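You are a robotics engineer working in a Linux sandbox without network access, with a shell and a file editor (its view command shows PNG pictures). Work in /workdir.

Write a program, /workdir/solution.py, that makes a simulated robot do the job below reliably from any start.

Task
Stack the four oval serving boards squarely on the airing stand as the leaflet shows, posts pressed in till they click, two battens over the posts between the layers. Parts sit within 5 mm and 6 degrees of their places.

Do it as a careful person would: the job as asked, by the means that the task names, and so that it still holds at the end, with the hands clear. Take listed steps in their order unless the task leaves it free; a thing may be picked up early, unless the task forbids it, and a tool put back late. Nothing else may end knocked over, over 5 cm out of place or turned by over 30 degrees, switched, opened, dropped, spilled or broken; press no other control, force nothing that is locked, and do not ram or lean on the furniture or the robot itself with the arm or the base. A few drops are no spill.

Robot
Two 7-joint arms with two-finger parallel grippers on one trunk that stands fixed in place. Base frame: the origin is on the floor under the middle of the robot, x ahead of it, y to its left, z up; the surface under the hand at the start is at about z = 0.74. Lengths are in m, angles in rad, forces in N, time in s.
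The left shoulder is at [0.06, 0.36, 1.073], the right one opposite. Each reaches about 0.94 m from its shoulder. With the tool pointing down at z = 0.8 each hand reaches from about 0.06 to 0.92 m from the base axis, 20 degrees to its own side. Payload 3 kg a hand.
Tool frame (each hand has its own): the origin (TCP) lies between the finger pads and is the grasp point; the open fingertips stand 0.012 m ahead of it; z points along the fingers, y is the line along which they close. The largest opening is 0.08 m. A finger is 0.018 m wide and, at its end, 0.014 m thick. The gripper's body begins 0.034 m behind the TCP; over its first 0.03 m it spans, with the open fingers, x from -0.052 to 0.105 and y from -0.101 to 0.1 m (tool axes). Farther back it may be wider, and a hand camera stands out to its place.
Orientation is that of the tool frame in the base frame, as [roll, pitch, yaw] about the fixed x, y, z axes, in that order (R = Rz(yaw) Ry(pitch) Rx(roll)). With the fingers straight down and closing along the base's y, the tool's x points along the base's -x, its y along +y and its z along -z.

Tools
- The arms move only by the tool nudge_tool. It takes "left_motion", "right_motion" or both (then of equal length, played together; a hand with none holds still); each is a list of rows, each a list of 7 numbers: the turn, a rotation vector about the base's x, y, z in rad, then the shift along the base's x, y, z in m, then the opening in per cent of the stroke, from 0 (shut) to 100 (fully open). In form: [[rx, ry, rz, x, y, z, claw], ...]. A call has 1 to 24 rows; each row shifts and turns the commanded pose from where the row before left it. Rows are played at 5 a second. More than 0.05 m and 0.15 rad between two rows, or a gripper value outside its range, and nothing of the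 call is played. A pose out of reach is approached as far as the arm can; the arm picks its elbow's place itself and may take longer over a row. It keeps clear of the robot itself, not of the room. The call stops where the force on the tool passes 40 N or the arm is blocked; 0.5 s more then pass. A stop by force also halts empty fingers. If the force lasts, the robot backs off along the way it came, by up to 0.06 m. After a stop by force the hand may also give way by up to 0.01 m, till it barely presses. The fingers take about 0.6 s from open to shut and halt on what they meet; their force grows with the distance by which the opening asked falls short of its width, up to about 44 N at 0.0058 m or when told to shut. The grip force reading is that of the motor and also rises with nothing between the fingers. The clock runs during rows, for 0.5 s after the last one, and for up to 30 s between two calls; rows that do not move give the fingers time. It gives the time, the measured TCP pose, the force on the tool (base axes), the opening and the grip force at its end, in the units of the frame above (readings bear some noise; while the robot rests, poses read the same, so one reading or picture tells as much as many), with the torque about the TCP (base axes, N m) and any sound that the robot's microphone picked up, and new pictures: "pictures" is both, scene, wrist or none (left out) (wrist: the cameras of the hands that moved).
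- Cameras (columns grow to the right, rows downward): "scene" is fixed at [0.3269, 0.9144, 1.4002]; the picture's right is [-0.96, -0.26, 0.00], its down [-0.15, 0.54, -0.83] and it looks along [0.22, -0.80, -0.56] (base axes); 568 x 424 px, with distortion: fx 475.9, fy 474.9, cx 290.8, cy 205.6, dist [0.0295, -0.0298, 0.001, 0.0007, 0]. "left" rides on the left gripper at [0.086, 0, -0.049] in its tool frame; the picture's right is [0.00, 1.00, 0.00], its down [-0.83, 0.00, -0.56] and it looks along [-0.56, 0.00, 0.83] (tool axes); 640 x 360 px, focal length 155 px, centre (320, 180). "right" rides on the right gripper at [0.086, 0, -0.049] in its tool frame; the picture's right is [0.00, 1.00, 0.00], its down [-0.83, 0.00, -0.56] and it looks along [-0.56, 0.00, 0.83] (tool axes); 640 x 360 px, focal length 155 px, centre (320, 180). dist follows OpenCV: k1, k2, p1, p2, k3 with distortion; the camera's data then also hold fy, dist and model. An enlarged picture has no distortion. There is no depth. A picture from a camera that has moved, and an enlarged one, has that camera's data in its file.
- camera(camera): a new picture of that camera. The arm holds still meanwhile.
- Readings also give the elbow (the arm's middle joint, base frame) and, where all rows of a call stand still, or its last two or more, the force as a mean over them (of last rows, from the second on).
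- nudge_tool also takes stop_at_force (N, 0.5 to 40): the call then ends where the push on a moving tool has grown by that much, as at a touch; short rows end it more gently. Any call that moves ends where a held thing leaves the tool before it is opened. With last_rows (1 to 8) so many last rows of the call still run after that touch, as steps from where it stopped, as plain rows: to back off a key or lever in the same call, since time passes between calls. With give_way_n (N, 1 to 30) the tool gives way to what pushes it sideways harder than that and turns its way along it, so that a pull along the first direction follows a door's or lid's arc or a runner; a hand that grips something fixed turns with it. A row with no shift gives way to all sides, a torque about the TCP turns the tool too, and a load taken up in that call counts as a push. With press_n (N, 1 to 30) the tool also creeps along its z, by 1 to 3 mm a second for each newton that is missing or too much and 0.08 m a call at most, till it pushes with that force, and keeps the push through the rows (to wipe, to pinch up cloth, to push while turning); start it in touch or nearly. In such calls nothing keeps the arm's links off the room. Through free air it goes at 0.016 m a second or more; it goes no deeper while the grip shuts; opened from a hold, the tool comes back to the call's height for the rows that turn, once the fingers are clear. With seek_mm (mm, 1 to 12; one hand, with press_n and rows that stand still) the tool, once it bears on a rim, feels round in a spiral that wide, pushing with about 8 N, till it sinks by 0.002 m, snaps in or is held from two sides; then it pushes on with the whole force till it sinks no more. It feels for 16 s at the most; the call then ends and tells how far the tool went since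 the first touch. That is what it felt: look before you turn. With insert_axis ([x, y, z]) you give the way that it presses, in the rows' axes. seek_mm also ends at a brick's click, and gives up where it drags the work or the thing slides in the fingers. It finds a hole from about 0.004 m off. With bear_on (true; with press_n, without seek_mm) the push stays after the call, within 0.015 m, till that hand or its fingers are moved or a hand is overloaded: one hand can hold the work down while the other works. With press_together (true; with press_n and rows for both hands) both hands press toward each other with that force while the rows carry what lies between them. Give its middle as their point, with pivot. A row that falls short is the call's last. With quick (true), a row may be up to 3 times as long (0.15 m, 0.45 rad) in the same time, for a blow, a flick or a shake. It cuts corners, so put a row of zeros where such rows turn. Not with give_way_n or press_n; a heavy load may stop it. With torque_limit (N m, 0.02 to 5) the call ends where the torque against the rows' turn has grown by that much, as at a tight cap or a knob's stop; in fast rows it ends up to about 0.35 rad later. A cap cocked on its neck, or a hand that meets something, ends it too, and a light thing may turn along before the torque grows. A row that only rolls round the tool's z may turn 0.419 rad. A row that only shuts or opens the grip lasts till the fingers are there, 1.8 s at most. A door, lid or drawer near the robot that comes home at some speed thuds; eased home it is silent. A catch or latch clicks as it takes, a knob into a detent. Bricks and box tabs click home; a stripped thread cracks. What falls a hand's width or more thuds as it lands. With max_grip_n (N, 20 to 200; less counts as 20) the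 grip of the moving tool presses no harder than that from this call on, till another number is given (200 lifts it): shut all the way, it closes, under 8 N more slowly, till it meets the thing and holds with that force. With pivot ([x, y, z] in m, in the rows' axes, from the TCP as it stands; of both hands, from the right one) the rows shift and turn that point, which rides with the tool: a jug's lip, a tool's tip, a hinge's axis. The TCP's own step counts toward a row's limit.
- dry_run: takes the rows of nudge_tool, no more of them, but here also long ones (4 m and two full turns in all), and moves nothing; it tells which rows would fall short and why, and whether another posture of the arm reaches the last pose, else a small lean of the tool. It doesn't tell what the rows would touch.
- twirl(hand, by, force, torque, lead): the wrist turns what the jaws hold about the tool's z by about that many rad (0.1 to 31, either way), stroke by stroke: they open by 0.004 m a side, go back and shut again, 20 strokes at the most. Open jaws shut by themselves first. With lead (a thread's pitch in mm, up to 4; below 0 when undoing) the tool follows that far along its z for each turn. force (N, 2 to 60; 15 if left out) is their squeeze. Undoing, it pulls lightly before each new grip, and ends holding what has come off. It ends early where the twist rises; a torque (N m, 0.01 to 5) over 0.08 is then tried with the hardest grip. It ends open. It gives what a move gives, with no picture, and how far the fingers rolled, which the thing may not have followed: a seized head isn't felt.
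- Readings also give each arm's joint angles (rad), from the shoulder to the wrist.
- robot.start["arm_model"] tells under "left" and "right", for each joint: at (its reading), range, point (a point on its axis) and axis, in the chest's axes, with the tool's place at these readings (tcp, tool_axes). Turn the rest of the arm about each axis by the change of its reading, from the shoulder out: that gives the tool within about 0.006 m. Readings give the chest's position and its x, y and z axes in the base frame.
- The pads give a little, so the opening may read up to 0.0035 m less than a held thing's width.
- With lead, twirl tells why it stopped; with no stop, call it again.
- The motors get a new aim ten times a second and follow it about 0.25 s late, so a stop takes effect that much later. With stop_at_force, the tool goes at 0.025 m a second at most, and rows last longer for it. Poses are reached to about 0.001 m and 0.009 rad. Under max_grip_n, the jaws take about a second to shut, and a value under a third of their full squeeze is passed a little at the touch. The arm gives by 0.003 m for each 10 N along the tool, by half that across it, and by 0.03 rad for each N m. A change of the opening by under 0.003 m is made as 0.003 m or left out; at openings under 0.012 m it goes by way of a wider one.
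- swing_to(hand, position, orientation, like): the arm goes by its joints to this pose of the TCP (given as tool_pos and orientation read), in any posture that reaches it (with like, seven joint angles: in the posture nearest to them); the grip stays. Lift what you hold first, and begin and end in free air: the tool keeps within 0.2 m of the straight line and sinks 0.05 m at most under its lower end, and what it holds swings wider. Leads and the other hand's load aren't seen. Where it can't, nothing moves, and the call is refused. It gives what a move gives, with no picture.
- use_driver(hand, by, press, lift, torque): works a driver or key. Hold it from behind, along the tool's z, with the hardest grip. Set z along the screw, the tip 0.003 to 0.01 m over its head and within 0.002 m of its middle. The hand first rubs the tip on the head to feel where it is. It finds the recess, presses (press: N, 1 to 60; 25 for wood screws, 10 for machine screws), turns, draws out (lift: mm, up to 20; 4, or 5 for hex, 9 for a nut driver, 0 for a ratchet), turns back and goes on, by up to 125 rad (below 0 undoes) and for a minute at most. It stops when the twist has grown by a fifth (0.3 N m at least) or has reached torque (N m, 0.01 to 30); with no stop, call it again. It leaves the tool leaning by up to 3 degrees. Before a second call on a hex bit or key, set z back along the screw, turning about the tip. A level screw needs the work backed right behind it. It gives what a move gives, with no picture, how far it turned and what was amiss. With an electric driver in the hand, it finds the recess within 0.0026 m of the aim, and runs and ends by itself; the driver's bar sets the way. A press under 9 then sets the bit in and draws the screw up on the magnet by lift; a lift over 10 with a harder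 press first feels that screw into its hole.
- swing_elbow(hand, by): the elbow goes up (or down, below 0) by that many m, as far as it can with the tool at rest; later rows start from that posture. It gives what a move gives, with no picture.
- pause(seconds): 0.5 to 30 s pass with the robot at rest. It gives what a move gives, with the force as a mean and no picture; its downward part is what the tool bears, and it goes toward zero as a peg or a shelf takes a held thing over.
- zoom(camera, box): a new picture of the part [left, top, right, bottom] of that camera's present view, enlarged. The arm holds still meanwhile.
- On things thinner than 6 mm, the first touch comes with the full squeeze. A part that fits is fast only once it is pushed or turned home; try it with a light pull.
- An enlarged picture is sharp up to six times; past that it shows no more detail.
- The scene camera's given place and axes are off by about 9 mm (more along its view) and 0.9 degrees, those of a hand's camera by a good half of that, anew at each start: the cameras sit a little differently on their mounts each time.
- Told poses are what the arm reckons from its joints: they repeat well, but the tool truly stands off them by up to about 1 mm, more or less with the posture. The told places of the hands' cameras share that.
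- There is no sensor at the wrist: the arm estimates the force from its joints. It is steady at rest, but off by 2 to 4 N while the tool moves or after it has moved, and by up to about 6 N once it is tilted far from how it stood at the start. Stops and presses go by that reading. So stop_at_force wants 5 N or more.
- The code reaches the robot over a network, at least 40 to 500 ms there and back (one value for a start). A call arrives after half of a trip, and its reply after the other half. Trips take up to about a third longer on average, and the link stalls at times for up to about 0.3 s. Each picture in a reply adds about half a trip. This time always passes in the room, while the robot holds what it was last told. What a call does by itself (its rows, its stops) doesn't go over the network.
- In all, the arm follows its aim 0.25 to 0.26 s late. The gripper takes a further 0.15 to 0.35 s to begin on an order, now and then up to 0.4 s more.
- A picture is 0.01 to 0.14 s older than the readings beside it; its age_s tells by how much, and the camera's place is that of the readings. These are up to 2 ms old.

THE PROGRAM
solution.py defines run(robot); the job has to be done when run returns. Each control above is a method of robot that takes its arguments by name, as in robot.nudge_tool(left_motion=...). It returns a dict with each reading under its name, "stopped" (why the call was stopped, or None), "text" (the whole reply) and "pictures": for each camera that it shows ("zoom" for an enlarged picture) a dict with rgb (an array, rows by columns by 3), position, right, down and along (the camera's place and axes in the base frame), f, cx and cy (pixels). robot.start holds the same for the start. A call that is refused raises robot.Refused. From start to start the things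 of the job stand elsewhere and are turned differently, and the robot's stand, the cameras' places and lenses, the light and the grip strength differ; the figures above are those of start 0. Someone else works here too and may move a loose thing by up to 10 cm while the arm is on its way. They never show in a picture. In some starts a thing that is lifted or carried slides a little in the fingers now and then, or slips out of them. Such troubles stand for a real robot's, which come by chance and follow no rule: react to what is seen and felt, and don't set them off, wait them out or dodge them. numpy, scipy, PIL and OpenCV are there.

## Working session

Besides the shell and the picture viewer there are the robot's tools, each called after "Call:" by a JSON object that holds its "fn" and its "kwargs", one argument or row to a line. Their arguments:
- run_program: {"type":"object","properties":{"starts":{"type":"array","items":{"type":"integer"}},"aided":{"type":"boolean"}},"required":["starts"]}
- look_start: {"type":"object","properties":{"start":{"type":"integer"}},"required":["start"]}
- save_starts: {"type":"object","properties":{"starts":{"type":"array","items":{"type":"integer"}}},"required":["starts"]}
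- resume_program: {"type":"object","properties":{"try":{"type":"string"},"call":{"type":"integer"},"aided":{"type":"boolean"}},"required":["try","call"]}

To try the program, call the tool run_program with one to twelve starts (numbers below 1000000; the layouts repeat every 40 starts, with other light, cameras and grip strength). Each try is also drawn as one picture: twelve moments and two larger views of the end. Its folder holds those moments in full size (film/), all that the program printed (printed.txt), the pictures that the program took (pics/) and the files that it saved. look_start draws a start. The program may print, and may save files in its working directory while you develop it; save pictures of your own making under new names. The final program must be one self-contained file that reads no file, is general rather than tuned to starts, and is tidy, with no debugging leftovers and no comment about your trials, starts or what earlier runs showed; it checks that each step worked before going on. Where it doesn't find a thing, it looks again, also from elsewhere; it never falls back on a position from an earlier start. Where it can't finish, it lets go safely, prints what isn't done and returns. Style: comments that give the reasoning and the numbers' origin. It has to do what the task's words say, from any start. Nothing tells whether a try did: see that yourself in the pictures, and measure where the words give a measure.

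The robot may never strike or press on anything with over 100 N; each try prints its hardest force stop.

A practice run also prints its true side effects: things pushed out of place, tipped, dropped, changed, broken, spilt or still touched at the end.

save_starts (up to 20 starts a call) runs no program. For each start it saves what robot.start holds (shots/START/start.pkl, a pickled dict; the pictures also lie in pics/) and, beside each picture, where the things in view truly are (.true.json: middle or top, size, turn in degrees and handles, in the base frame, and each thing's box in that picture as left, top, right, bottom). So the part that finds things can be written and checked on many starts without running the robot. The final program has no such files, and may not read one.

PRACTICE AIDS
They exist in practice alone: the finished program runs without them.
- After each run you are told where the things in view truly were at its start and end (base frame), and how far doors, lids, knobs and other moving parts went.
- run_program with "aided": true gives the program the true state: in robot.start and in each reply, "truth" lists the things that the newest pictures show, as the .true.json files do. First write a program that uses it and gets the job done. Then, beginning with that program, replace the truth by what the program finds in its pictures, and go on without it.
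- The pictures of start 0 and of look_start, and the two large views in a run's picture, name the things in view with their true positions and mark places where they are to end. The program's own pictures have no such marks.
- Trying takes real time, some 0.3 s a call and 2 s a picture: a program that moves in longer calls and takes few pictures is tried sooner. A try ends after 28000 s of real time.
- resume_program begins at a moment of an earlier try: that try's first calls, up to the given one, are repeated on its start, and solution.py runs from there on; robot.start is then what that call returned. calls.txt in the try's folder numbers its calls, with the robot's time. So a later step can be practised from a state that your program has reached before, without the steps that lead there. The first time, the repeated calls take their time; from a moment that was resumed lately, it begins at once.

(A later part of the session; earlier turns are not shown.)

```bash
cd /workdir; cat dev/p5_find.py dev/p6_stack.py
```

```text
# ----------------------------------------------------------------------------
# Finding things. Colours are in units of the table's grey.
# ----------------------------------------------------------------------------
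def is_blue(colour):
    return (colour[..., 2] > 1.12 * colour[..., 0]) & (colour[..., 2] > 0.25)


def is_pale_wood(colour):
    return (colour[..., 0] > 1.3 * colour[..., 2]) & (colour[..., 1] > 0.68 * colour[..., 0]) & (colour[..., 0] > 0.6)


# Kinds of hole: the height of the rim, the diameter and the material round it.
SOCKET = TABLE + RAIL_TOP, SOCKET_D, is_blue
BATTEN_HOLE = TABLE + BATTEN[2], BATTEN_HOLE_D, is_pale_wood
SOCKETS = np.column_stack([CORNERS, [RAIL_TOP] * 4])
BATTEN_HOLES = box((-HOLE_Y, HOLE_Y), (0,), (BATTEN[2] / 2,))


def peaks(score, floor, size):
    """Indices of the local maxima above a floor, the highest first."""
    score = score.astype(np.float32)
    found = np.argwhere((score > floor) & (score == cv2.dilate(score, np.ones((size, size), np.uint8))))
    return [tuple(index) for index in found[np.argsort(-score[tuple(found.T)])]]


def dark_spots(view, z, diameter, is_material):
    """Middles of round dark spots of this diameter in a material whose top is at height z."""
    grid = level_grid(flat(0.58, view.pose[1, 3], 0, z), 0.38, 0.42, diameter / 8)
    image = view.sample(view.balanced, grid)
    radius = np.hypot(*np.mgrid[-7:8, -7:8])
    disc, rim = (np.float32(m) / m.sum() for m in (radius < 3, (radius > 4.7) & (radius < 6.3)))
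    beside = cv2.filter2D(image, -1, rim)
    light = image.sum(2)
    # Against the dimmest part of the rim, so that edges and corners give nothing.
    dimmest = cv2.erode(cv2.GaussianBlur(light, (0, 0), 0.8), np.uint8(rim > 0))
    depth = (dimmest - cv2.filter2D(light, -1, disc)) / (beside.sum(2) + 0.05) * is_material(beside)
    return [grid[index] for index in peaks(depth, 0.12, 9)[:40]]


def hole_middle(view, guess, diameter):
    """The middle of a level round hole near the guess, from its rim; None if there is no such rim."""
    light = view.balanced.sum(2)
    out = ring(1, 0)
    middle = np.array(guess, float)
    for reach in (0.6, 0.4, 0.25):
        radii = diameter / 2 * np.linspace(1 - reach, 1 + reach, 61)
        profiles = view.sample(light, middle + out[:, None] * radii[:, None])
        rise = np.maximum(np.gradient(cv2.GaussianBlur(profiles, (7, 1), 0), axis=1), 0)
        rise = np.maximum(rise - 0.6 * rise.max(1, keepdims=True), 0) + 1e-9
        rim = rise @ radii / rise.sum(1)
        fit = least_squares(lambda p: out[:, :2] @ p[:2] + p[2] - rim, [0, 0, diameter / 2], loss="cauchy", f_scale=2e-4)
        middle[:2] += fit.x[:2]
    round_enough = np.percentile(np.abs(fit.fun), 70) < 0.0005 and abs(2 * fit.x[2] / diameter - 1) < 0.15
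    return middle if round_enough else None


def round_holes(view, z, diameter, is_material):
    middles = [hole_middle(view, spot, diameter) for spot in dark_spots(view, z, diameter, is_material)]
    return [middle for middle in middles if middle is not None]


def find_stand(view):
    """The empty stand, from its square of sockets; the outline then tells which way the rails run.
    Its height is left free in that fit, for the camera may not be calibrated yet."""
    spots = np.array(dark_spots(view, *SOCKET))
    best, most = None, 0.4
    for a, b in permutations(spots, 2):
        side = np.cross(UP, b - a)
        if abs(norm(side) - HOLE_X - HOLE_Y) < 0.012 and all(
                norm(spots - corner - side, axis=1).min() < 0.012 for corner in (a, b)):
            guess = flat(*(a + b + side)[:2] / 2, direction(b - a))
            pose, share = fit_shape([view], STAND_SHAPE, guess, [0.003, 0.003, 0.006, 0, 0, 0.03], [0.008, 0.005, 0.003])
            if share > most:
                best, most = at_height(pose, TABLE), share
    return best


def find_posts(views):
    """Posts that stand in the holder: pale upright stripes that end at the right height in all views."""
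    grid = level_grid(flat(0.66, 0.12, 0, POST_FOOT + POST_LEN), 0.3, 0.4, 0.002)
    scores = []
    for view in views:
        side = np.cross(UP, grid - view.pose[:3, 3])
        side *= 0.011 / norm(side, axis=2, keepdims=True)

        def stripe(z):
            left, middle, right = (view.sample(view.tones["pale"], grid + z * UP + s * side) for s in (-1, 0, 1))
            return np.clip((middle - np.maximum(left, right)) / 0.2, 0, 1)

        scores.append(np.mean([stripe(z) for z in np.linspace(-0.008, -0.07, 6)], 0) - 0.5 * stripe(0.014))
    posts = []
    for index in peaks(cv2.GaussianBlur(np.min(scores, 0), (0, 0), 1.5), 0.3, 15)[:10]:
        pose, share = fit_post(views, flat(*grid[index][:2], 0, POST_FOOT))
        if share > 0.4 and all(apart(pose, other) > 0.025 for other in posts):
            posts.append(pose)
    return posts


def fit_post(views, guess):
    """A post in the holder, from its upper part, which shows against the table."""
    return fit_shape(views, post_shape(0.06), guess, [0.005, 0.005, 0, 0, 0, 0], [0.008, 0.004, 0.002])


def find_battens(view):
    """Battens that lie on the table, the nearest first: pairs of holes with pale wood between them."""
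    spots = dark_spots(view, *BATTEN_HOLE)
    battens = []
    for a, b in combinations(spots, 2):
        if abs(norm(b - a) - 2 * HOLE_Y) < 0.008:
            guess = flat(*(a + b)[:2] / 2, direction(b - a), TABLE + BATTEN[2] / 2)
            strip = level_grid(guess @ shift(z=BATTEN[2] / 2), 0.07, 0.007, 0.007)
            if is_pale_wood(view.sample(view.balanced, strip)).mean() > 0.9:
                pose, share = fit_batten(view, guess)
                if share > 0.35:
                    battens.append(pose)
    return sorted(battens, key=lambda pose: pose[0, 3])


def fit_batten(view, guess):
    return fit_shape([view], BATTEN_SHAPE, guess, [0.003, 0.003, 0, 0, 0, 0.03], [0.005, 0.0025, 0.0015])


def room_behind(view, batten):
    """How far the leaflet's white foot is from a batten's middle line, on the side away from the robot."""
    away = flat(*batten[:2, 3], wrap(direction(batten[:2, 1]), 180))
    colours = view.sample(view.balanced, level_grid(away, 0.12, 0.06, 0.002))
    neutral = (colours[..., 0] < 1.2 * colours[..., 2]) & (colours[..., 2] > 0.3)
    if not neutral[:, :60].any():
        return 0.12
    white = neutral & (colours[..., 2] > 1.35 * np.median(colours[:, :60, 2][neutral[:, :60]]))
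    beyond = np.nonzero(white[:, 68:].mean(0) > 0.25)[0]
    return 0.016 + 0.002 * beyond[0] if len(beyond) > 2 else 0.12


def on_edge(x, y, yaw):
    """A board in the rack: its y is up, and its large face looks to the right of the yaw."""
    return flat(x, y, yaw, RACK_MIDDLE) @ turn("x", 90)


def find_boards(views):
    """Boards on edge in the rack, the nearest first. A board's middle plane is dark wood in every
    view, and the air beside it and beyond its ends is not."""
    cell, reach = 0.003, 64
    grid = level_grid(flat(0.64, 0.42, 0, RACK_MIDDLE), 0.42, 0.42, cell)
    slices = []
    for height, half in ((0.068, 0.07), (0.05, 0.125), (0.02, 0.148)):
        darkness = [view.sample(view.tones["dark"], grid + height * UP, outside=-1) for view in views]
        slices.append((np.clip((np.min(darkness, 0) + 0.55) / 0.25, 0, 1), half))
    y, x = np.mgrid[-reach:reach + 1, -reach:reach + 1] * cell
    yaws, scores = np.arange(-180, 0, 2.0), []
    for yaw in np.radians(yaws):
        along, across = np.abs(x * np.cos(yaw) + y * np.sin(yaw)), np.abs(y * np.cos(yaw) - x * np.sin(yaw))
        score = 0
        for dark, half in slices:
            wood = (along < half) & (across < 0.004)
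            sides = (along < half) & (np.abs(across - RACK_PITCH / 2) < 0.004)
            ends = (np.abs(along - 0.18) < 0.01) & (across < 0.004)
            score += cv2.filter2D(dark, -1, np.float32(wood / wood.sum() - 0.4 * sides / sides.sum() - 0.2 * ends / ends.sum()))
        scores.append(score / len(slices))
    boards = []
    for index in peaks(np.max(scores, 0) * (grid[..., 0] > TABLE_EDGE + 0.03), 0.55, 7)[:16]:
        guess = on_edge(*grid[index][:2], yaws[np.argmax([score[index] for score in scores])])
        # The boards stand in one row, side by side with the one that shows best.
        offsets = [inv(other) @ guess for other in boards]
        if all(d[0, 0] > 0.98 and abs(d[0, 3]) < 0.08 and 0.04 < abs(d[2, 3]) < LAYERS * RACK_PITCH for d in offsets):
            boards.append(guess)
    return sorted(boards, key=lambda pose: pose[0, 3])


def fit_board_on_edge(view, guess):
    """From above a board is a dark stripe, whose long sides tell little about where it ends. So the
    sides are fitted first, then the place along them is searched at which both ends show."""
    spread = [0.003, 0, 0.006, 0.005, 0.05, 0]
    pose, _ = fit_shape([view], BOARD_SHAPE, guess, spread, [0.02, 0.014, 0.007])

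    def ends_show(T):
        points, normals, colours = outline(view, placed(T, BOARD_SHAPE) + view.fingers, spacing=1.0)
        way = view.project(points + 0.001 * T[:3, 0]) - view.project(points)
        facing, pixels = np.sum(normals * way, 1) / norm(way, axis=1), view.project(points)[:, None]
        return sum(np.clip(tone_falls(view, pixels[end], width * normals[end], colours[end]), -0.3, 0.3).mean()
                   for end in (facing > 0.7, facing < -0.7) for width in (2, 5) if end.any())

    pose = max((pose @ shift(x=x) for x in np.arange(-0.07, 0.07, 0.002)), key=ends_show)
    return fit_shape([view], BOARD_SHAPE, pose, [0.01, *spread[1:]], [0.007, 0.005, 0.003, 0.002])


# ----------------------------------------------------------------------------
# The stack as far as it is built
# ----------------------------------------------------------------------------
def post_place(k):
    return shift(*CORNERS[k], RAIL_TOP - PEG_LEN)


def board_place(k):
    return shift(z=level(k) + BOARD[2] / 2)


def batten_place(k):
    return flat(HOLE_X if k % 2 else -HOLE_X, 0, 90, level(k // 2 + 1) - BATTEN[2] / 2)


class Stack:
    """Where the stand is and how many parts of each kind are in their places on it."""

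    def __init__(self, pose):
        self.pose = pose
        self.posts = self.boards = self.battens = 0

    def middle(self):
        return apply(self.pose, [0, 0, level(self.boards)])

    def shape(self):
        """In the stand's frame, from the bottom up, so that upper parts hide lower ones."""
        shape = list(STAND_SHAPE)
        for layer in range(self.boards):
            shape += placed(board_place(layer), BOARD_SHAPE)
            for k in range(2 * layer, min(self.battens, 2 * layer + 2)):
                shape += placed(batten_place(k), BATTEN_SHAPE)
        for k in range(self.posts):
            covered = level((self.battens + 1 - k % 2) // 2) - RAIL_TOP
            shape += placed(post_place(k), post_shape(PEG_LEN + covered))
        return shape

    def post_obstacles(self):
        return [(self.pose @ post_place(k), POST_R, POST_R, POST_TOP) for k in range(self.posts)]

    def board_obstacles(self):
        top = TABLE + level(self.boards - 1) + BOARD[2]
        return [(self.pose, *half, top) for half in ((0.112, 0.077), (0.146, 0.06), (0.16, 0.03)) if self.boards]

    def obstacles(self):
        battens = [batten_obstacle(self.pose @ batten_place(k)) for k in range(self.battens)]
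        return [(self.pose, 0.11, 0.105, TABLE + RAIL_TOP)] + self.post_obstacles() + self.board_obstacles() + battens

    def refit(self, eye, view, in_front=(), top_board=True):
        """Measure the stand's place anew, since it may have been moved. Under 30 per cent of the
        outline on an edge is what chance gives; the stand is then searched for in a whole picture."""
        shape = [(points, colour if top_board or colour != "dark" else None) for points, colour in self.shape()]

        def fit(view, guess):
            spread = [0.003, 0.003, 0, 0, 0, 0.02]
            pose, share = fit_shape([view], shape, guess, spread, [0.006, 0.004, 0.003], in_front)
            return share, fit_shape([view], shape, pose, spread, [0.0015], in_front)[0]

        share, pose = fit(view, self.pose)
        if share < 0.4:
            view = eye.look()
            share, pose = max((share, pose), fit(view, search_shape(view, self.shape(), self.pose)), key=lambda f: f[0])
        if share < 0.3:
            raise Trouble("the stand is not to be seen")
        self.pose = pose


def batten_points(pose):
    return apply(pose, box(np.linspace(-1, 1, 27), (-1, 0, 1), (0,)) * BATTEN / 2)


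def batten_obstacle(pose):
    return pose, BATTEN[0] / 2, BATTEN[1] / 2, pose[2, 3] + BATTEN[2] / 2


def rack_obstacles(boards):
    return [(pose @ turn("x", -90), half, BOARD[2] / 2, RACK_MIDDLE + top)
            for pose in boards for half, top in ((0.112, 0.077), (0.146, 0.06), (0.16, 0.03))]
```

```bash
cd /workdir; sed -n 1,290p dev/p7_job.py
```

```text
# ----------------------------------------------------------------------------
# The job
# ----------------------------------------------------------------------------
POST_GRIP = 0.141                   # above the peg's end: the fingers take the top 30 mm, the palm clears the top
BATTEN_GRIP = 0.045                 # off the middle, so that the high end of the camera's stalk comes over a post
LAY_TILT = 22                       # leaves room for the lower finger to open
LAY_YAW = 2.5                       # drawing that finger out turns the board by about this
TURNING = [0.55, 0.36, 1.17]        # where a board is turned flat, 12 cm over the rack and the posts
TRIES = 6
# Where a finger can push a laid board, in the board's quadrant, and the rim's outward direction there.
FLANKS = [([BOARD[0] / 2, 0], [1, 0]), ([0, BOARD[1] / 2], [0, 1])]
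SHOULDERS = [([0.128, 0.0575], [0.35, 0.937])]


class Job:
    def __init__(self, robot):
        readings = dict(robot.start)
        self.left, self.right = self.arms = [Arm(robot, side, readings) for side in ("left", "right")]
        self.eyes = {arm: Eye(arm, readings["pictures"][arm.side]) for arm in self.arms}
        self.stack = self.working = None
        self.expected = []          # where the next posts, later the next boards, were last seen
        self.rack = []              # the boards that are left, as obstacles
        self.cleared = []           # free places on the table: battens have been taken from them
        self.carrier = None         # the arm that holds a part
        self.held = self.source = self.width = None     # that part in the tool frame, where it lay, its width
        self.upright = None         # how to swing a board back on edge: the hand's pose after, before, its joints before
        self.flip = 0               # which way round the held batten is to lie

    # Handling any part

    def use(self, arm):
        """One arm works at a time."""
        for other in self.arms:
            if other is not arm:
                other.park()
        self.working = arm
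        return arm, self.eyes[arm]

    def close_on(self, arm, grip, part, width):
        """The last 35 mm down to a part, gently, and the grip."""
        arm.move(shift(z=0.035) @ grip)
        if arm.feel(grip, step=0.003) > 0.003:
            raise Trouble("the fingers met something on the way down")
        gap = arm.gap
        arm.grip(0)
        if not arm.holds(width):
            arm.grip(gap)
            raise Trouble("the grip missed")
        self.carrier, self.held, self.source, self.width = arm, inv(arm.pose) @ part, part, width

    def see_held(self, views, shape, spread, reaches):
        """Measure the held part's place anew; tells how far it has slid (m) and turned (degrees) in the fingers."""
        arm = self.carrier
        if not arm.holds(self.width):
            raise Trouble("a part has slipped out")
        pivot = arm.pose @ self.held
        pivot[:3, 3] = arm.pose[:3, 3]
        local = inv(pivot) @ arm.pose @ self.held
        pose, share = fit_shape(views, placed(local, shape), pivot, spread, reaches)
        if share < 0.3:
            raise BadGrip("a part is not to be seen in the fingers")
        self.held = inv(arm.pose) @ pose @ local
        spin, way = between(pivot, pose)
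        return norm(way), np.degrees(norm(spin))

    def let_go(self, gap):
        self.carrier.grip(gap)
        self.carrier = self.upright = None

    def put_down(self, place):
        """Set the held part down at a place, as far as it goes, and take the hand away."""
        arm, goal = self.carrier, place @ inv(self.held)
        if self.upright:
            arm.move(at_height(arm.aim, TURNING[2]), self.upright[0], step=0.02)
            if not arm.swing(*self.upright[1:]):
                raise Trouble("the arm finds no way to turn a board back on edge")
            self.upright = None
        if norm((goal - arm.aim)[:2, 3]) > 0.004:
            arm.travel(shift(z=0.075) @ goal, HIGH, step=0.03)
        arm.feel(shift(z=-0.002) @ goal)
        self.let_go(self.width + 0.012)
        arm.rise(CRUISE)

    def roomiest(self, options, obstacles):
        """Of some (pose, gap), the one that an arm reaches with most room round its hand; that arm is made ready."""
        obstacles = obstacles + self.rack
        rated = [(min(clearance(apply(T, hand_points(gap)), obstacles), 0.015), arm, T, gap)
                 for arm in sorted(self.arms, key=lambda arm: arm is not self.working) for T, gap in options
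                 if arm.can_take(T, at_height(T, CRUISE))]
        room, arm, T, gap = max(rated, key=lambda option: option[0], default=(0,) * 4)
        if room < 0.003:
            raise Trouble("there is no room for the hand")
        return self.use(arm)[0], T, gap

    # Getting to know the scene

    def find_stand(self):
        arm, eye = self.use(self.left)
        for y in (0.15, 0.0, 0.3):
            eye.go_over([0.6, y, TABLE], 0.4)
            view = eye.look()
            eye.learn_grey(view)
            pose = find_stand(view)
            if pose is not None:
                eye.calibrate([pose], SOCKETS, SOCKET)
                middle = apply(pose, [0, 0, RAIL_TOP])
                arm.park()
                eye.go_over(middle, 0.3)
                pose = find_stand(eye.look(around(middle, 0.17)))
            if pose is not None:
                # Of the two equal ways round, the one whose -y side the left hand comes to best.
                self.stack = Stack(pose @ turn("z", 180 * (abs(wrap(direction(pose[:, 1]) - 40)) > 90)))
                return
        raise Trouble("the stand was not found")

    def calibrate_right_camera(self):
        arm, eye = self.use(self.right)
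        _, battens = self.look_for_battens(eye)
        eye.calibrate(battens, BATTEN_HOLES, BATTEN_HOLE)
        arm.park()

    # Posts

    def look_for_posts(self, eye):
        for x, y in self.stack.pose[:2, 3] + [[0.08, 0], [0.02, 0.08], [0.02, -0.08]]:
            views = []
            for side in (-0.1, 0.1):
                eye.arm.travel(eye.arm.within_reach(hand_down([x, y + side, 1.03], 0, 25)))
                views.append(eye.look())
            posts = [pose for pose in find_posts(views) if clearance(pose[None, :3, 3], self.stack.obstacles()[:1]) > 0]
            if posts:
                return sorted(posts, key=lambda pose: -pose[1, 3])
        raise Trouble("no post was found")

    def post_grip(self, arm, post):
        """The most upright grip that reaches both the post and its socket and keeps clear of the other posts."""
        socket = self.stack.pose @ post_place(self.stack.posts)
        others = self.stack.post_obstacles() + [(pose, POST_R, POST_R, POST_FOOT + POST_LEN) for pose in self.expected]
        for lean, by in product((15, 25, 35), (0, 15, -15, 30, -30, 50, -50)):
            grip, put = (hand_down(apply(T, [0, 0, POST_GRIP]), arm.bearing(T[:3, 3]) + a, lean)
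                         for T, a in ((post, by), (socket, 0)))
            if (arm.can_take(grip, shift(z=0.06) @ grip, shift(z=0.05) @ put)
                    and clearance(apply(grip, hand_points(0.03)), others) > 0.005):
                return grip
        raise Trouble("a post is out of reach")

    def take_post(self):
        arm, eye = self.use(self.left)
        post, *self.expected = self.expected or self.look_for_posts(eye)
        arm.travel(shift(z=0.06) @ self.post_grip(arm, post), gap=0.03)
        post, share = fit_post([eye.look(around(post[:3, 3], 0.025, above=POST_LEN))], post)
        if share < 0.4:
            raise Trouble("a post is no longer where it was")
        grip = self.post_grip(arm, post)
        self.close_on(arm, grip, flat(*post[:2, 3], heading_of(grip), POST_FOOT), 2 * POST_R)
        # The jaws close further once a post has slid to its tapered top; its peg is then still in the holder.
        full = arm.opening
        arm.move(shift(z=0.026) @ grip, step=0.01)
        if arm.opening < full - 0.0007:
            raise BadGrip("a post has slid in the fingers")

    def put_post(self):
        arm, eye = self.use(self.left)

        def socket():
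            return apply(self.stack.pose, SOCKETS[self.stack.posts])

        def over(back, up):
            return flat(*hole[:2], arm.bearing(hole), hole[2] + up) @ shift(x=back) @ inv(self.held)

        def see_peg():
            """The peg stands on the rail, so its height is known and a picture tells the rest."""
            self.held = inv(arm.pose) @ at_height(arm.pose @ self.held, hole[2])
            views = [eye.look(), eye.look(around(hole, 0.02, above=0.02))]
            self.see_held(views, POST_SHAPE, [0.002, 0.001, 0, 0.01, 0.05, 0], [0.012, 0.005, 0.002, 0.001])
            return views[1]

        hole = socket()
        arm.travel(arm.within_reach(at_height(over(0, 0), HIGH)), HIGH)
        self.stack.refit(eye, eye.look(around(self.stack.middle(), 0.15)), placed(arm.pose @ self.held, POST_SHAPE))
        hole = socket()

        # Set the peg on the rail just behind its socket. That tells how far the post may have slid,
        # and the two show in one picture, so the camera's errors cancel.
        arm.travel(over(0.012, 0.035), HIGH)
        if not arm.feel(over(0.012, -0.02), force=6):
            raise Trouble("the peg does not meet the rail")
        hole = hole_middle(see_peg(), hole, SOCKET_D)
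        if hole is None:
            raise Trouble("the socket is not to be seen")
        for _ in range(6):
            arm.move(shift(z=0.005) @ arm.aim, step=0.01)
            arm.move(over(0, 0.004), step=0.01)
            arm.trim(self.held[:3, 3], hole + 0.003 * UP)
            arm.feel(shift(z=-0.01) @ arm.aim, force=6)
            if (arm.pose @ self.held)[2, 3] < hole[2] - 0.004:
                break
            see_peg()
        else:
            raise Trouble("a peg does not find its socket")

        # A push fit takes up to 25 N. The way allows for a post that gives in the fingers till its
        # top meets the palm (34 mm), and for the arm's own give of 3 mm for each 10 N.
        arm.heard = ""
        for force in (30, 38):
            if "snap" not in arm.heard:
                arm.run([at_height(arm.aim, POST_TOP - 0.044)], 0.002, stop_at_force=force)
        if "snap" not in arm.heard:
            raise Trouble("a post does not click")
        self.let_go(0.04)
        self.stack.posts += 1
        arm.move(at_height(arm.aim, CRUISE))

    # Boards

    def look_for_boards(self, eye):
        for y in self.stack.pose[1, 3] + np.array([0.36, 0.28, 0.44]):
            views = []
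            for x in (0.56, 0.72):
                eye.go_over([x, y, RACK_MIDDLE], 0.36)
                views.append(eye.look())
            boards = find_boards(views)
            if boards:
                return boards
        raise Trouble("no board was found")

    def board_end(self):
        """Which way the hand leans along the board. The wrist lays a board only with the fingers well
        off the arm's own plane; a stand that is turned far to the left takes the mirrored grip."""
        return -1 if direction(self.stack.pose[:, 1]) > 45 else 1

    def board_grip(self, arm, board):
        """The hand's pose and the board's once it is gripped: 28 mm off the middle, so that the camera's
        stalk passes outside a post. A far board is leant a little toward the robot, as the rack allows."""
        end = self.board_end()
        local = inv(board) @ hand_down(apply(board, [0.028 * end, 0.06, 0]), direction(-end * board[:, 0]), -20 if end > 0 else -25)
        for tip in (0, 3, 6, 9):
            leaning = board @ shift(y=-BOARD[1] / 2) @ turn("x", tip) @ shift(y=BOARD[1] / 2)
            if arm.slack(shift(z=0.075) @ leaning @ local) > 0.004:
                return leaning @ local, leaning
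        raise Trouble("a board is out of reach")

    def see_board(self):
        """The hand clears the posts as long as the board has not slid by more than 10 mm or 10 degrees."""
        slid, turned = self.see_held([self.eyes[self.left].look()], BOARD_SHAPE, [0.002, 0.008, 0.0003, 0.002, 0.002, 0.15],
                                     [0.012, 0.012, 0.008, 0.005, 0.0025, 0.0015])
        if slid > 0.01 or turned > 10:
            raise BadGrip("a board has slid in the fingers")

    def take_board(self):
        arm, eye = self.use(self.left)
        board = (self.expected or self.look_for_boards(eye))[0]
        heading = heading_of(self.board_grip(arm, board)[0])
        arm.travel(arm.within_reach(eye.aimed(board[:3, 3], heading, -19, 0.26)), gap=0.036)
        board, share = fit_board_on_edge(eye.look(), board)
        if share < 0.3:
            raise Trouble("a board is no longer where it was")
        self.expected = [board @ shift(z=-k * RACK_PITCH) for k in range(1, LAYERS - self.stack.boards)]
        self.rack = rack_obstacles(self.expected)
        grip, leaning = self.board_grip(arm, board)
        # The far finger has to come down behind the board as it stands; it draws the board over as it shuts.
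        leant = apart(board @ shift(y=0.06), leaning @ shift(y=0.06))
        arm.move(shift(z=0.075) @ grip, gaps=[0.036 + 2 * leant])
        self.close_on(arm, grip, leaning, BOARD[2])
        arm.move(shift(z=0.075) @ grip, step=0.015)
        self.see_board()

    def put_board(self):
        arm, eye = self.use(self.left)
        # The far edge comes down on the support, the near one stays raised. The large face looks
        # at the robot in the rack; a turn of the forearm brings it up.
        tilted = (self.stack.pose @ turn("z", -LAY_YAW * self.board_end()) @ shift(0, 0.06, level(self.stack.boards))
                  @ turn("x", -LAY_TILT) @ shift(0, -0.06, BOARD[2] / 2) @ turn("z", 180))
        over = at_height(tilted @ inv(self.held), TURNING[2])
        if not self.upright:
            arm.rise(HIGH)
            arm.move(shift(*(TURNING - arm.aim[:3, 3])) @ arm.aim, step=0.03)
            before, posture = (arm.aim, arm.joints), [0.6, -0.1, 0, 2.2, -1.7, 0.9, 0.6 if self.board_end() > 0 else -2.4]
            # The arm may find no swing to a pose with its wrist nearly straight; it then turns the rest by rows.
            if not any(arm.swing(swivel(over, by), posture) for by in (0, 30, 45, -30)):
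                raise Trouble("the arm finds no way to turn a board flat")
            self.upright = arm.aim, *before
        arm.move(over)
        self.see_board()
        goal = tilted @ inv(self.held)
        arm.move(at_height(goal, 1.02), step=0.02)
        if arm.feel(shift(z=-0.005) @ goal, step=0.004) > 0.012:
            raise BadGrip("a board does not go down between the posts")
```

```bash
cd /workdir; sed -n 290,560p dev/p7_job.py; cat dev/dbg.py dev/mk.sh
```

```text
            raise BadGrip("a board does not go down between the posts")
        # The board sinks with the lower finger as the jaws open slowly, and slides off it as the hand draws back.
        arm.run([arm.aim] * 6, 0.01, gaps=[0.02, 0.03, 0.04, 0.05, 0.065, STROKE])
        self.carrier = self.upright = None
        self.stack.boards += 1
        back = -arm.aim[:3, 2] * [1, 1, 0] / np.cos(np.radians(LAY_TILT))
        arm.feel(shift(*0.04 * back) @ arm.aim, force=10, step=0.004)
        out = shift(*0.03 * back + 0.015 * UP) @ arm.aim
        arm.move(out, step=0.01)
        arm.move(at_height(out, 1.12))
        arm.park()

    def see_top_board(self):
        """The top board's place, and how it lies off that."""
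        arm, eye = self.use(self.left)
        eye.go_over(self.stack.middle(), 0.27)
        view = eye.look(around(self.stack.middle(), 0.19))
        self.stack.refit(eye, view, top_board=False)
        place = self.stack.pose @ board_place(self.stack.boards - 1)
        pose, share = fit_shape([view], BOARD_SHAPE, place, [0.01, 0.01, 0.001, 0.005, 0.005, 0.05],
                                [0.03, 0.02, 0.01, 0.005, 0.002], placed(self.stack.pose, self.stack.shape()[-4:]))
        if share < 0.5:
            raise Trouble("a board does not lie flat between the posts")
        return place, inv(place) @ pose

    def square_board(self):
        """Push the top board by its rim till it is well within 5 mm and 6 degrees. What a push leaves
        over is the difference between the arm's and the camera's idea of a place; the next allows for it."""
        bias, pushed = np.zeros(3), None
        for pushes in range(9):
            place, off = self.see_top_board()
            miss, yaw = norm(off[:2, 3]), abs(direction(off[:, 0]))
            if miss < (0.002 if pushes < 4 else 0.003) and yaw < (3 if pushes < 4 else 4):
                return

            def excess(spot):
                return (apply(off, spot[0]) - spot[0]) @ spot[1]

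            if pushed is not None:
                bias += np.clip(excess(pushed), -0.003, 0.003) * pushed[1]
            point, out = spot = max(((np.array([*np.multiply(point, signs), 0.008]), np.array([*np.multiply(out, signs), 0]))
                                     for point, out in (SHOULDERS if yaw > 3 else FLANKS)
                                     for signs in product((1, -1), repeat=2)), key=excess)
            pushed = None if yaw > 3 else spot
            self.push(apply(place, point - bias), -place[:3, :3] @ out, excess(spot) + norm(bias))
        raise Trouble("a board cannot be set square")

    def push(self, point, inward, distance):
        """Push the top board's rim in to a point with the outside of a finger."""
        options = []
        for (by, gap), lean in product(((0, 0), (180, 0), (90, 0), (-90, 0), (90, STROKE), (-90, STROKE)), (0, -20, 20)):
            T = hand_down(point, direction(inward) + by, lean)
            tips = apply(T, box((-0.009, 0.009), (-gap / 2 - 0.014, gap / 2 + 0.014), (0, 0.012)))
            options.append((shift(*-inward * ((tips - point) @ inward).max()) @ T, gap))
        arm, goal, gap = self.roomiest(options, self.stack.post_obstacles())
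        start = shift(*-(distance + 0.006) * inward) @ goal
        arm.travel(shift(z=0.035) @ start, gap=gap)
        if arm.feel(start, step=0.003) < 0.003:
            arm.feel(goal, force=12)
            arm.move(start, step=0.01)
        arm.rise(CRUISE)

    # Battens

    def look_for_battens(self, eye):
        for x, y in [0, self.stack.pose[1, 3]] + np.array([[0.62, -0.27], [0.5, -0.35], [0.7, -0.35], [0.5, -0.15]]):
            eye.go_over([x, y, TABLE], 0.4)
            view = eye.look(around([x, y, TABLE], 0.27))
            eye.learn_grey(view)
            battens = find_battens(view)
            if battens:
                return view, battens
        raise Trouble("no batten was found")

    def next_batten(self):
        """The nearest batten and the others. The gripper's body reaches 0.1 m over a batten's side,
        where the leaflet leans away from it, so it needs 76 mm to the leaflet's foot."""
        view, (batten, *others) = self.look_for_battens(self.use(self.right)[1])
        if room_behind(view, batten) < 0.076:
            self.rake(batten)
            view, (batten, *others) = self.look_for_battens(self.use(self.right)[1])
        return batten, others

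    def look_again(self, arm, batten):
        pose, share = fit_batten(self.eyes[arm].look(), batten)
        if share < 0.4 or apart(pose, batten) > 0.004:
            raise Trouble("a batten is no longer where it was")
        return pose

    def rake(self, batten):
        """Draw a batten toward the robot with the fingertips, away from the leaflet."""
        away = flat(*batten[:2, 3], wrap(direction(batten[:2, 1]), 180))
        arm, behind, gap = self.roomiest([(away @ hand_down([0.0255, 0, 0.0215], 0, lean), 0.04) for lean in (12, 20, 28)],
                                         self.stack.obstacles())
        arm.travel(shift(z=0.06) @ behind, gap=gap)
        behind = shift(*(self.look_again(arm, batten) - batten)[:3, 3]) @ behind
        arm.move(shift(z=0.03) @ behind)
        if arm.feel(behind, step=0.003) < 0.006:
            arm.feel(shift(*-0.058 * away[:3, 0]) @ arm.aim, force=10, step=0.005)
        arm.rise(CRUISE)

    def room_at(self, batten, local, others):
        """The room round a hand at a batten on the table, and the gap that gives most. Other things, up to
        0.18 m tall, may stand 3 cm beyond the batten's right end."""
        beyond = batten @ shift(x=0.184 * np.sign(-batten[1, 0]))
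        obstacles = self.stack.obstacles() + [batten_obstacle(pose) for pose in others] + [(beyond, 0.05, 0.1, TABLE + 0.18)]
        return max((min(clearance(apply(batten @ local, hand_points(gap)), obstacles), (gap - BATTEN[1]) / 2), gap)
                   for gap in (0.03, 0.034, 0.04))

    def batten_plans(self, batten, others, goal, offsets=(BATTEN_GRIP,)):
        """Ways to carry a batten to a goal, as (arm, hand in the batten's frame, gap, turn at the goal). Best
        are those with room, then those that lean the camera up, since they go lowest on the posts."""
        plans = []
        for offset, end, lean in product(offsets, (0, 180), (-20, 0, 15)):
            local = turn("z", end) @ hand_down([-offset, 0, 0.009], 0, lean)
            room, gap = self.room_at(batten, local, others)
            for arm, flip in product(self.arms, (0, 180)):
                here, there = batten @ local, goal @ turn("z", flip) @ local
                if room > 0.001 and arm.can_take(here, shift(z=0.1) @ here, there, at_height(there, CRUISE)):
                    plans.append((-min(room, 0.005) + abs(lean + 20) * 2e-5, (arm, local, gap, flip)))
        return [plan for _, plan in sorted(plans, key=lambda rated: rated[0])]

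    def take_batten(self):
        place = self.stack.pose @ batten_place(self.stack.battens)
        batten, others = self.next_batten()
        if not self.batten_plans(batten, others, place):
            self.bring_nearer(batten, others, place)
            batten, others = self.next_batten()
        plans = self.batten_plans(batten, others, place)
        if not plans:
            raise Trouble("a batten cannot be taken")
        self.lift_batten(batten, *plans[0])

    def bring_nearer(self, batten, others, place):
        """No arm reaches both the batten and its place: lay it where an earlier one lay."""
        for spot in self.cleared:
            free = clearance(batten_points(spot), self.stack.obstacles() + [batten_obstacle(pose) for pose in others]) > 0.01
            if free and self.batten_plans(spot, others, place):
                for arm, local, gap, flip in self.batten_plans(batten, others, spot, (0, 0.03, -0.03)):
                    if self.room_at(spot @ turn("z", flip), local, others)[0] > 0.006:
                        self.lift_batten(batten, arm, local, gap, flip)
                        self.put_down(spot @ turn("z", flip))
                        return

    def see_batten(self):
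        view = self.eyes[self.carrier].look()
        _, turned = self.see_held([view], BATTEN_SHAPE, [0.003, 0.0005, 0.003, 0.003, 0.08, 0.004],
                                  [0.015, 0.01, 0.005, 0.0025, 0.0015])
        if turned > 8:
            raise BadGrip("a batten has slid in the fingers")
        return view

    def lift_batten(self, batten, arm, local, gap, flip):
        self.use(arm)
        arm.travel(shift(z=0.06) @ batten @ local, gap=gap)
        batten = self.look_again(arm, batten)
        self.close_on(arm, batten @ local, batten, BATTEN[1])
        self.flip = flip
        # Its end may lie under the boards' overhang; it is then drawn out lengthwise first.
        for slide in (0, 0.01, -0.01, 0.02, -0.02, 0.03, -0.03):
            if clearance(batten_points(batten @ shift(x=slide)), self.stack.board_obstacles()) > 0.004:
                break
        self.source = batten @ shift(x=slide)
        out = shift(*slide * batten[:3, 0] + 0.006 * UP) @ arm.aim
        arm.move(shift(z=0.006) @ arm.aim, out, shift(z=0.06) @ out, step=0.01)
        self.see_batten()
        self.cleared.append(self.source)

    def put_batten(self):
        arm, eye = self.use(self.carrier)

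        def at(underside):
            place = self.stack.pose @ batten_place(self.stack.battens) @ turn("z", self.flip)
            return at_height(place, underside + BATTEN[2] / 2) @ inv(self.held)

        # Halfway between the rail and the stand's middle the camera sees both the batten and the stack.
        inward = self.stack.middle() - at(POST_TOP)[:3, 3]
        arm.travel(arm.within_reach(shift(*0.5 * inward[:2]) @ at(POST_TOP + 0.06)))
        view = self.see_batten()
        self.stack.refit(eye, view, placed(arm.pose @ self.held, BATTEN_SHAPE))
        arm.move(at(POST_TOP + 0.03), at(POST_TOP + 0.008), step=0.02)
        arm.trim(self.held[:3, 3], (at(POST_TOP + 0.006) @ self.held)[:3, 3])
        if arm.feel(shift(z=-0.028) @ arm.aim) > 0.008:
            raise Trouble("a batten does not go over its posts")
        # Down to the board, or as far as the hand clears the posts' tops; it slides the rest.
        rest = TABLE + level(self.stack.battens // 2) + BOARD[2]
        obstacles = self.stack.post_obstacles() + self.rack
        low = next((z for z in np.arange(rest + 0.001, POST_TOP - 0.022, 0.002)
                    if clearance(apply(at(z), hand_points(0.04)), obstacles) > 0.004), POST_TOP - 0.022)
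        arm.feel(at_height(arm.aim, at(low)[2, 3]), force=15, step=0.005)
        self.let_go(0.04)
        self.stack.battens += 1
        arm.move(at_height(arm.aim, CRUISE), step=0.03)

    def seat_batten(self):
        """A batten may stick as it slides down. The fingertips press on its middle and feel its height."""
        place = self.stack.pose @ batten_place(self.stack.battens - 1) @ shift(z=BATTEN[2] / 2 + 0.012)
        options = [(place @ hand_down([0, 0, 0], by, lean), 0) for lean in (0, 15) for by in (45, -45, 135, -135)]
        arm, touch, gap = self.roomiest(options, self.stack.post_obstacles())
        arm.travel(at_height(touch, CRUISE), gap=gap)
        arm.move(at_height(touch, min(touch[2, 3] + 0.06, POST_TOP + 0.02)))
        arm.feel(shift(z=-0.008) @ touch, force=10, step=0.003)
        high = arm.pose[2, 3] - touch[2, 3]
        arm.rise(CRUISE)
        if abs(high) > 0.003:
            raise Trouble("a batten does not lie on its board")

    # The whole

    def steps(self):
        """The leaflet's order."""
        numbers = count(1)
        yield "finding the stand", self.find_stand
        for k in range(len(CORNERS)):
            yield f"post {k + 1}", partial(self.add, next(numbers), self.take_post, self.put_post)
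        yield "finding the battens", self.calibrate_right_camera
        for layer in range(LAYERS):
            yield f"board {layer + 1}", partial(self.add, next(numbers), self.take_board, self.put_board)
            yield f"squaring board {layer + 1}", self.square_board
            for k in range(2 * layer, min(2 * layer + 2, 2 * LAYERS - 2)):
                yield f"batten {k + 1}", partial(self.add, next(numbers), self.take_batten, self.put_batten)
                yield f"seating batten {k + 1}", self.seat_batten

    def add(self, number, take, put):
        """Add the part of this number to the stack, going on from wherever an earlier attempt broke off."""
        if self.stack.posts + self.stack.boards + self.stack.battens < number:
            if self.carrier is None:
                take()
            put()

    def recover(self, put_back):
        """Back to a state that a step can start from: the hands up, and a part either held well or not at all."""
        if self.carrier:
            self.carrier.grip(0)
            if self.carrier.opening < 0.003:
                self.carrier = self.upright = None
            elif put_back or not self.carrier.holds(self.width):
                self.put_down(self.source)
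        for arm in self.arms:
            if arm.pose[2, 3] < CRUISE - 0.005:
                arm.feel(at_height(arm.pose, CRUISE), force=15, step=0.01)
            if arm is not self.carrier:
                arm.park()

    def attempt(self, name, step):
        """Tells whether the step was done."""
        trouble = None
        for _ in range(TRIES):
            try:
                if trouble:
                    self.expected = []
                    self.recover(put_back=isinstance(trouble, BadGrip))
                step()
                return True
            except Trouble as error:
                trouble = error
                print(f"{name}: {trouble}")
        return False


def run(robot):
    job = Job(robot)
    steps = job.steps()
    for name, step in steps:
        if not job.attempt(name, step):
            print("Not done:", ", ".join([name] + [later for later, _ in steps]))
            break
    job.attempt("clearing the hands", lambda: job.recover(put_back=True))


import pickle as _pk, sys as _sys, time as _time, traceback as _tb
from PIL import Image as _Im
np.set_printoptions(precision=4, suppress=True, linewidth=200)
_log = open('log.txt', 'a')
_n = [0]
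def log(*a, **k):
    print(*a, file=_log, flush=True, **k)
def _who(k=2):
    f = _sys._getframe(k); names = []
    while f and len(names) < 3 and f.f_code.co_name not in ('step', 'attempt'):
        if f.f_code.co_name not in ('run', '<lambda>', '_logged'): names.append(f.f_code.co_name)
        f = f.f_back
    return '<'.join(names)
def _truth(r):
    return [(t['name'], t['centre'], t['yaw'], t['tilt']) for t in r.get('truth', [])]
_play = Arm.play
def _logged(self, rows, **o):
    r = _play(self, rows, **o)
    known = ('left_', 'right_', 'chest', 'time_s', 'left joints allow', 'right joints allow')
    extra = [l for l in r['text'].split('\n') if not l.startswith(known)]
    extra = [l.replace("the force on the tool changed by as much as was asked; the commanded pose now lies on the row's line, as far along as the tool got", 'touch') for l in extra]
    s = self.side
    log(f"{r['time_s']:.1f}", s[0], len(rows), _who(), *o.values(), 'p', r[s + '_tool_pos'], 'F', r[s + '_ft_force'], 'op', r[s + '_opening'],
        'q', np.round(r[s + '_joint angles'], 1).tolist(), extra or '')
    return r
Arm.play = _logged
_swing = Arm.swing
def _swung(self, goal, posture):
    try:
        return _swing(self, goal, posture)
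    finally:
        r = self.readings; s = self.side
        log(f"{r['time_s']:.1f}", s[0], 'SWING', _who(), 'p', r[s + '_tool_pos'], 'miss %.1f' % (apart(self.pose, goal) * 1000), 'op', r[s + '_opening'], 'q', np.round(r[s + '_joint angles'], 1).tolist(),
            [l for l in r['text'].split('\n') if not l.startswith(('left_', 'right_', 'chest', 'time_s', 'left joints allow', 'right joints allow'))] or '')
Arm.swing = _swung
_look = Eye.look
def _looked(self, points=None):
    v = _look(self, points); _n[0] += 1; v.number = _n[0]
    _pk.dump(dict(v.__dict__, rgb=None, side=self.arm.side), open(f'v{_n[0]:03d}.pkl', 'wb'))
    _Im.fromarray(v.rgb).save(f'v{_n[0]:03d}.png')
    log('   LOOK', _n[0], self.arm.side, _who(), 'zoom %.1f' % (v.f / self.f))
    return v
Eye.look = _looked
_fit = fit_shape
_fits = []
def fit_shape(views, shape, guess, spread, reaches, in_front=()):
    pose, share = _fit(views, shape, guess, spread, reaches, in_front)
    d = inv(guess) @ pose
    _fits.append(dict(views=[v.number for v in views], shape=shape, guess=guess, spread=spread, reaches=reaches, in_front=in_front, pose=pose, share=share))
    log('   FIT', len(_fits) - 1, [v.number for v in views], _who(), 'share %.2f' % share, 'd', np.round(d[:3, 3] * 1000, 1), np.round(Rotation.from_matrix(d[:3, :3]).as_rotvec(degrees=True), 1),
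        'at', pose[:3, 3], '%.1f' % direction(pose[:, 0]))
    return pose, share
_attempt = Job.attempt
def _attempted(self, name, step):
    log('STEP', name)
    return _attempt(self, name, step)
Job.attempt = _attempted
_init = Trouble.__init__
def _tinit(self, *a):
    log('TROUBLE', *a, _who()); Exception.__init__(self, *a)
Trouble.__init__ = _tinit
_fm = fit_mount
def fit_mount(s, *a):
    m = _fm(s, *a); log('   MOUNT', m[0] * 1000, m[1], [len(h) for _, h in s]); return m
_run = run
def run(robot):
    try:
        _run(robot)
    finally:
        _pk.dump(_fits, open('fits.pkl', 'wb'))
#!/bin/sh
# experiment build: library + debug hooks + one experiment
cd /workdir; cat dev/p[0-9]_*.py dev/dbg.py "$@" > solution.py; python3 -m py_compile solution.py
```

```bash
cd /workdir; cp -r dev dev_ctx5; ls runs | tail -30; cat dev/t9.py; cat dev/lg.sh; cat dev/off.py; cat dev/plancheck.py; cat dev/sf.py
```

```text
017_start33
017_start35
017_start8
018_start33
019_start33
020_start33
021_start11
021_start12
021_start13
021_start15
021_start2
021_start28
021_start3
021_start33
021_start5
021_start6
021_start7
021_start9
022_start14
022_start16
022_start17
022_start18
022_start19
022_start20
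022_start21
022_start22
022_start23
022_start24
022_start25
022_start5
import re,glob,sys,numpy as np
np.set_printoptions(precision=1,suppress=True,linewidth=200)
def d(l):
    m=re.search(r' d \[([^]]*)\] \[([^]]*)\]',l); return np.array(m.group(1).split()+m.group(2).split(),float)
for f in sorted(glob.glob('runs/%s_*/log.txt'%sys.argv[1])):
    last=None; o=[]
    for l in open(f):
        if 'FIT' in l and 'check_board<put' in l: last=d(l)
        if re.search(r'FIT \d+ \[\d+\] see_top_board',l) and last is not None:
            t=d(l); o.append('(%.0f %.0f %.1f > %.0f %.0f %.1f)'%(*last[[0,1,5]],*t[[0,1,5]])); last=None
    print(f[14:-8],*o, 'pushes',sum('feel<push' in l and ' 12 p' in l for l in open(f)))
#!/bin/sh
# lg.sh 016_start1 before after [max] [pattern]: context round troubles
grep -B$2 -A$3 ${4:+-m$4} "TROUBLE.*$5" /workdir/runs/$1/log.txt | sed 's/<put_[a-z]*//; s/<take_[a-z]*//; s/move<travel/trav/; s/<add//' | if [ -z "$Q" ]; then sed 's/ q \[[^]]*\]//'; else cat; fi | cut -c1-${W:-200}
import pickle,glob,json,sys,time,types
for _p in sorted(glob.glob('/workdir/dev/p[0-9]_*.py')): exec(compile(open(_p).read(),_p,'exec'))
from PIL import Image
np.set_printoptions(precision=4,suppress=True,linewidth=200)
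def load(f):
    v=View.__new__(View); v.fingers=[]; d=pickle.load(open(f,'rb')); d.pop('tones',0); d.pop('balanced',0); v.__dict__.update(d); return v
def draw(v,shape,k=1,gamma=1):
    im=cv2.resize((255*(v.rgb/255.)**gamma).astype(np.uint8),None,fx=k,fy=k,interpolation=cv2.INTER_CUBIC)
    P,N,C=outline(v,shape+v.fingers)
    for u in v.project(P): cv2.circle(im,tuple(np.round((u+.5)*k-.5).astype(int)),0 if k==1 else 1,(0,255,0),-1)
    return im
def show(ims,n,f='/tmp/a.png'):
    H=max(i.shape[0] for i in ims); W=max(i.shape[1] for i in ims)
    m=np.zeros((H*((len(ims)+n-1)//n),W*n,3),np.uint8)
    for k,i in enumerate(ims): m[k//n*H:k//n*H+i.shape[0],k%n*W:k%n*W+i.shape[1]]=i if i.ndim==3 else i[...,None]
    Image.fromarray(m).save(f)
def start(s): return pickle.load(open(f'/workdir/shots/{s}/start.pkl','rb'))
def start_view(s,side):
    S=start(s); e=Eye(Arm(None,side,S),S['pictures'][side]); v=View(S['pictures'][side],e); e.learn_grey(v); return v
def truth(s):
    T={}
    for c in ['scene','left','right']:
        for t in json.load(open(f'/workdir/shots/{s}/pics/000_{c}.true.json'))['things']: T[(t['name'],tuple(t['centre']))]=t
    o={}
    for k in sorted(T): o.setdefault(k[0],[]).append(T[k])
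    return o
exec(open('/workdir/dev/chain.py').read())
def rundir(n): return glob.glob("/workdir/runs/%03d_start%s" % (int(str(n).split(".")[0]), (str(n).split(".")+["*"])[1]))[0]
def view(n,k):
    v=load(f'{rundir(n)}/v{k:03d}.pkl'); v.rgb=np.asarray(Image.open(f'{rundir(n)}/v{k:03d}.png')); return v
def fits(n): return pickle.load(open(rundir(n)+'/fits.pkl','rb'))
def fit_image(n,f,which=-1):
    v=view(n,f['views'][which]); return draw(v,placed(f['pose'],f['shape'])+hiders(f['in_front']),gamma=.8)
# offline planning check over all layouts
exec(open('/workdir/dev/off.py').read())
for s in range(40):
    T=truth(s); S=start(s)
    R=types.SimpleNamespace(start=S); job=Job(R)
    st=T['airing stand'][0]; pose=flat(*st['centre'][:2],st['yaw'])
    job.stack=Stack(pose @ turn("z", 180 * (abs(wrap(direction(pose[:, 1]) - 40)) > 90)))
    out=[]
    job.expected=sorted([flat(*t['centre'][:2],0,POST_FOOT) for t in T['corner post']],key=lambda p:-p[1,3])
    for k in range(4):
        post,*job.expected=job.expected
        try: g=job.post_grip(job.left,post); out.append('p%d'%round(np.degrees(np.arccos(-g[2,2]))))
        except Trouble: out.append('POST!')
        job.stack.posts+=1
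    bats=sorted([flat(*t['centre'][:2],t['yaw']+90,TABLE+.01) for t in T['spacer batten']],key=lambda p:p[0,3])
    boards=sorted([on_edge(*t['centre'][:2],t['yaw']) for t in T['oval serving board']],key=lambda p:p[0,3])
    BATTEN_GRIP=.045; job.lift_batten=lambda *a: setattr(job,'st',a[1].side[0]); job.put_down=lambda p: setattr(job,'spot',p)
    for k in range(6):
        if k%2==0:
            try: job.board_grip(job.left,boards[k//2])
            except Trouble: out.append('BOARD!')
            job.stack.boards+=1
        b,*bats=bats
        if k==5: b=shift(-.05)@b
        place=job.stack.pose@batten_place(k)
        P=job.batten_plans(b,bats,place); tag=''
        if not P:
            job.spot=None; job.bring_nearer(b,bats,place)
            if job.spot is not None: b=job.spot; P=job.batten_plans(b,bats,place); tag='STAGE'+job.st
        out.append(tag+(P[0][0].side[0]+'%d/%.0f'%(round(np.degrees(np.arcsin((b@P[0][1])[:3,2]@-(b@P[0][1]@turn('y',0))[:3,0]*0+-(b@P[0][1])[2,0]))),job.room_at(b,P[0][1],bats)[0]*1000) if P else 'NONE!'))
        job.cleared.append(b); job.stack.battens+=1
    try: job.board_grip(job.left,boards[3])
    except Trouble: out.append('BOARD!')
    print(s,*out)
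# show fits: sf.py run k k k   (v12 = plain view)
exec(open('/workdir/dev/off.py').read())
n=sys.argv[1]; F=None; ims=[]
for a in sys.argv[2:]:
    if a[0]=='v': ims.append(view(n,int(a[1:])).rgb)
    else:
        F=F or fits(n); ims.append(fit_image(n,F[int(a)]))
show(ims,2 if len(ims)>1 else 1)
```

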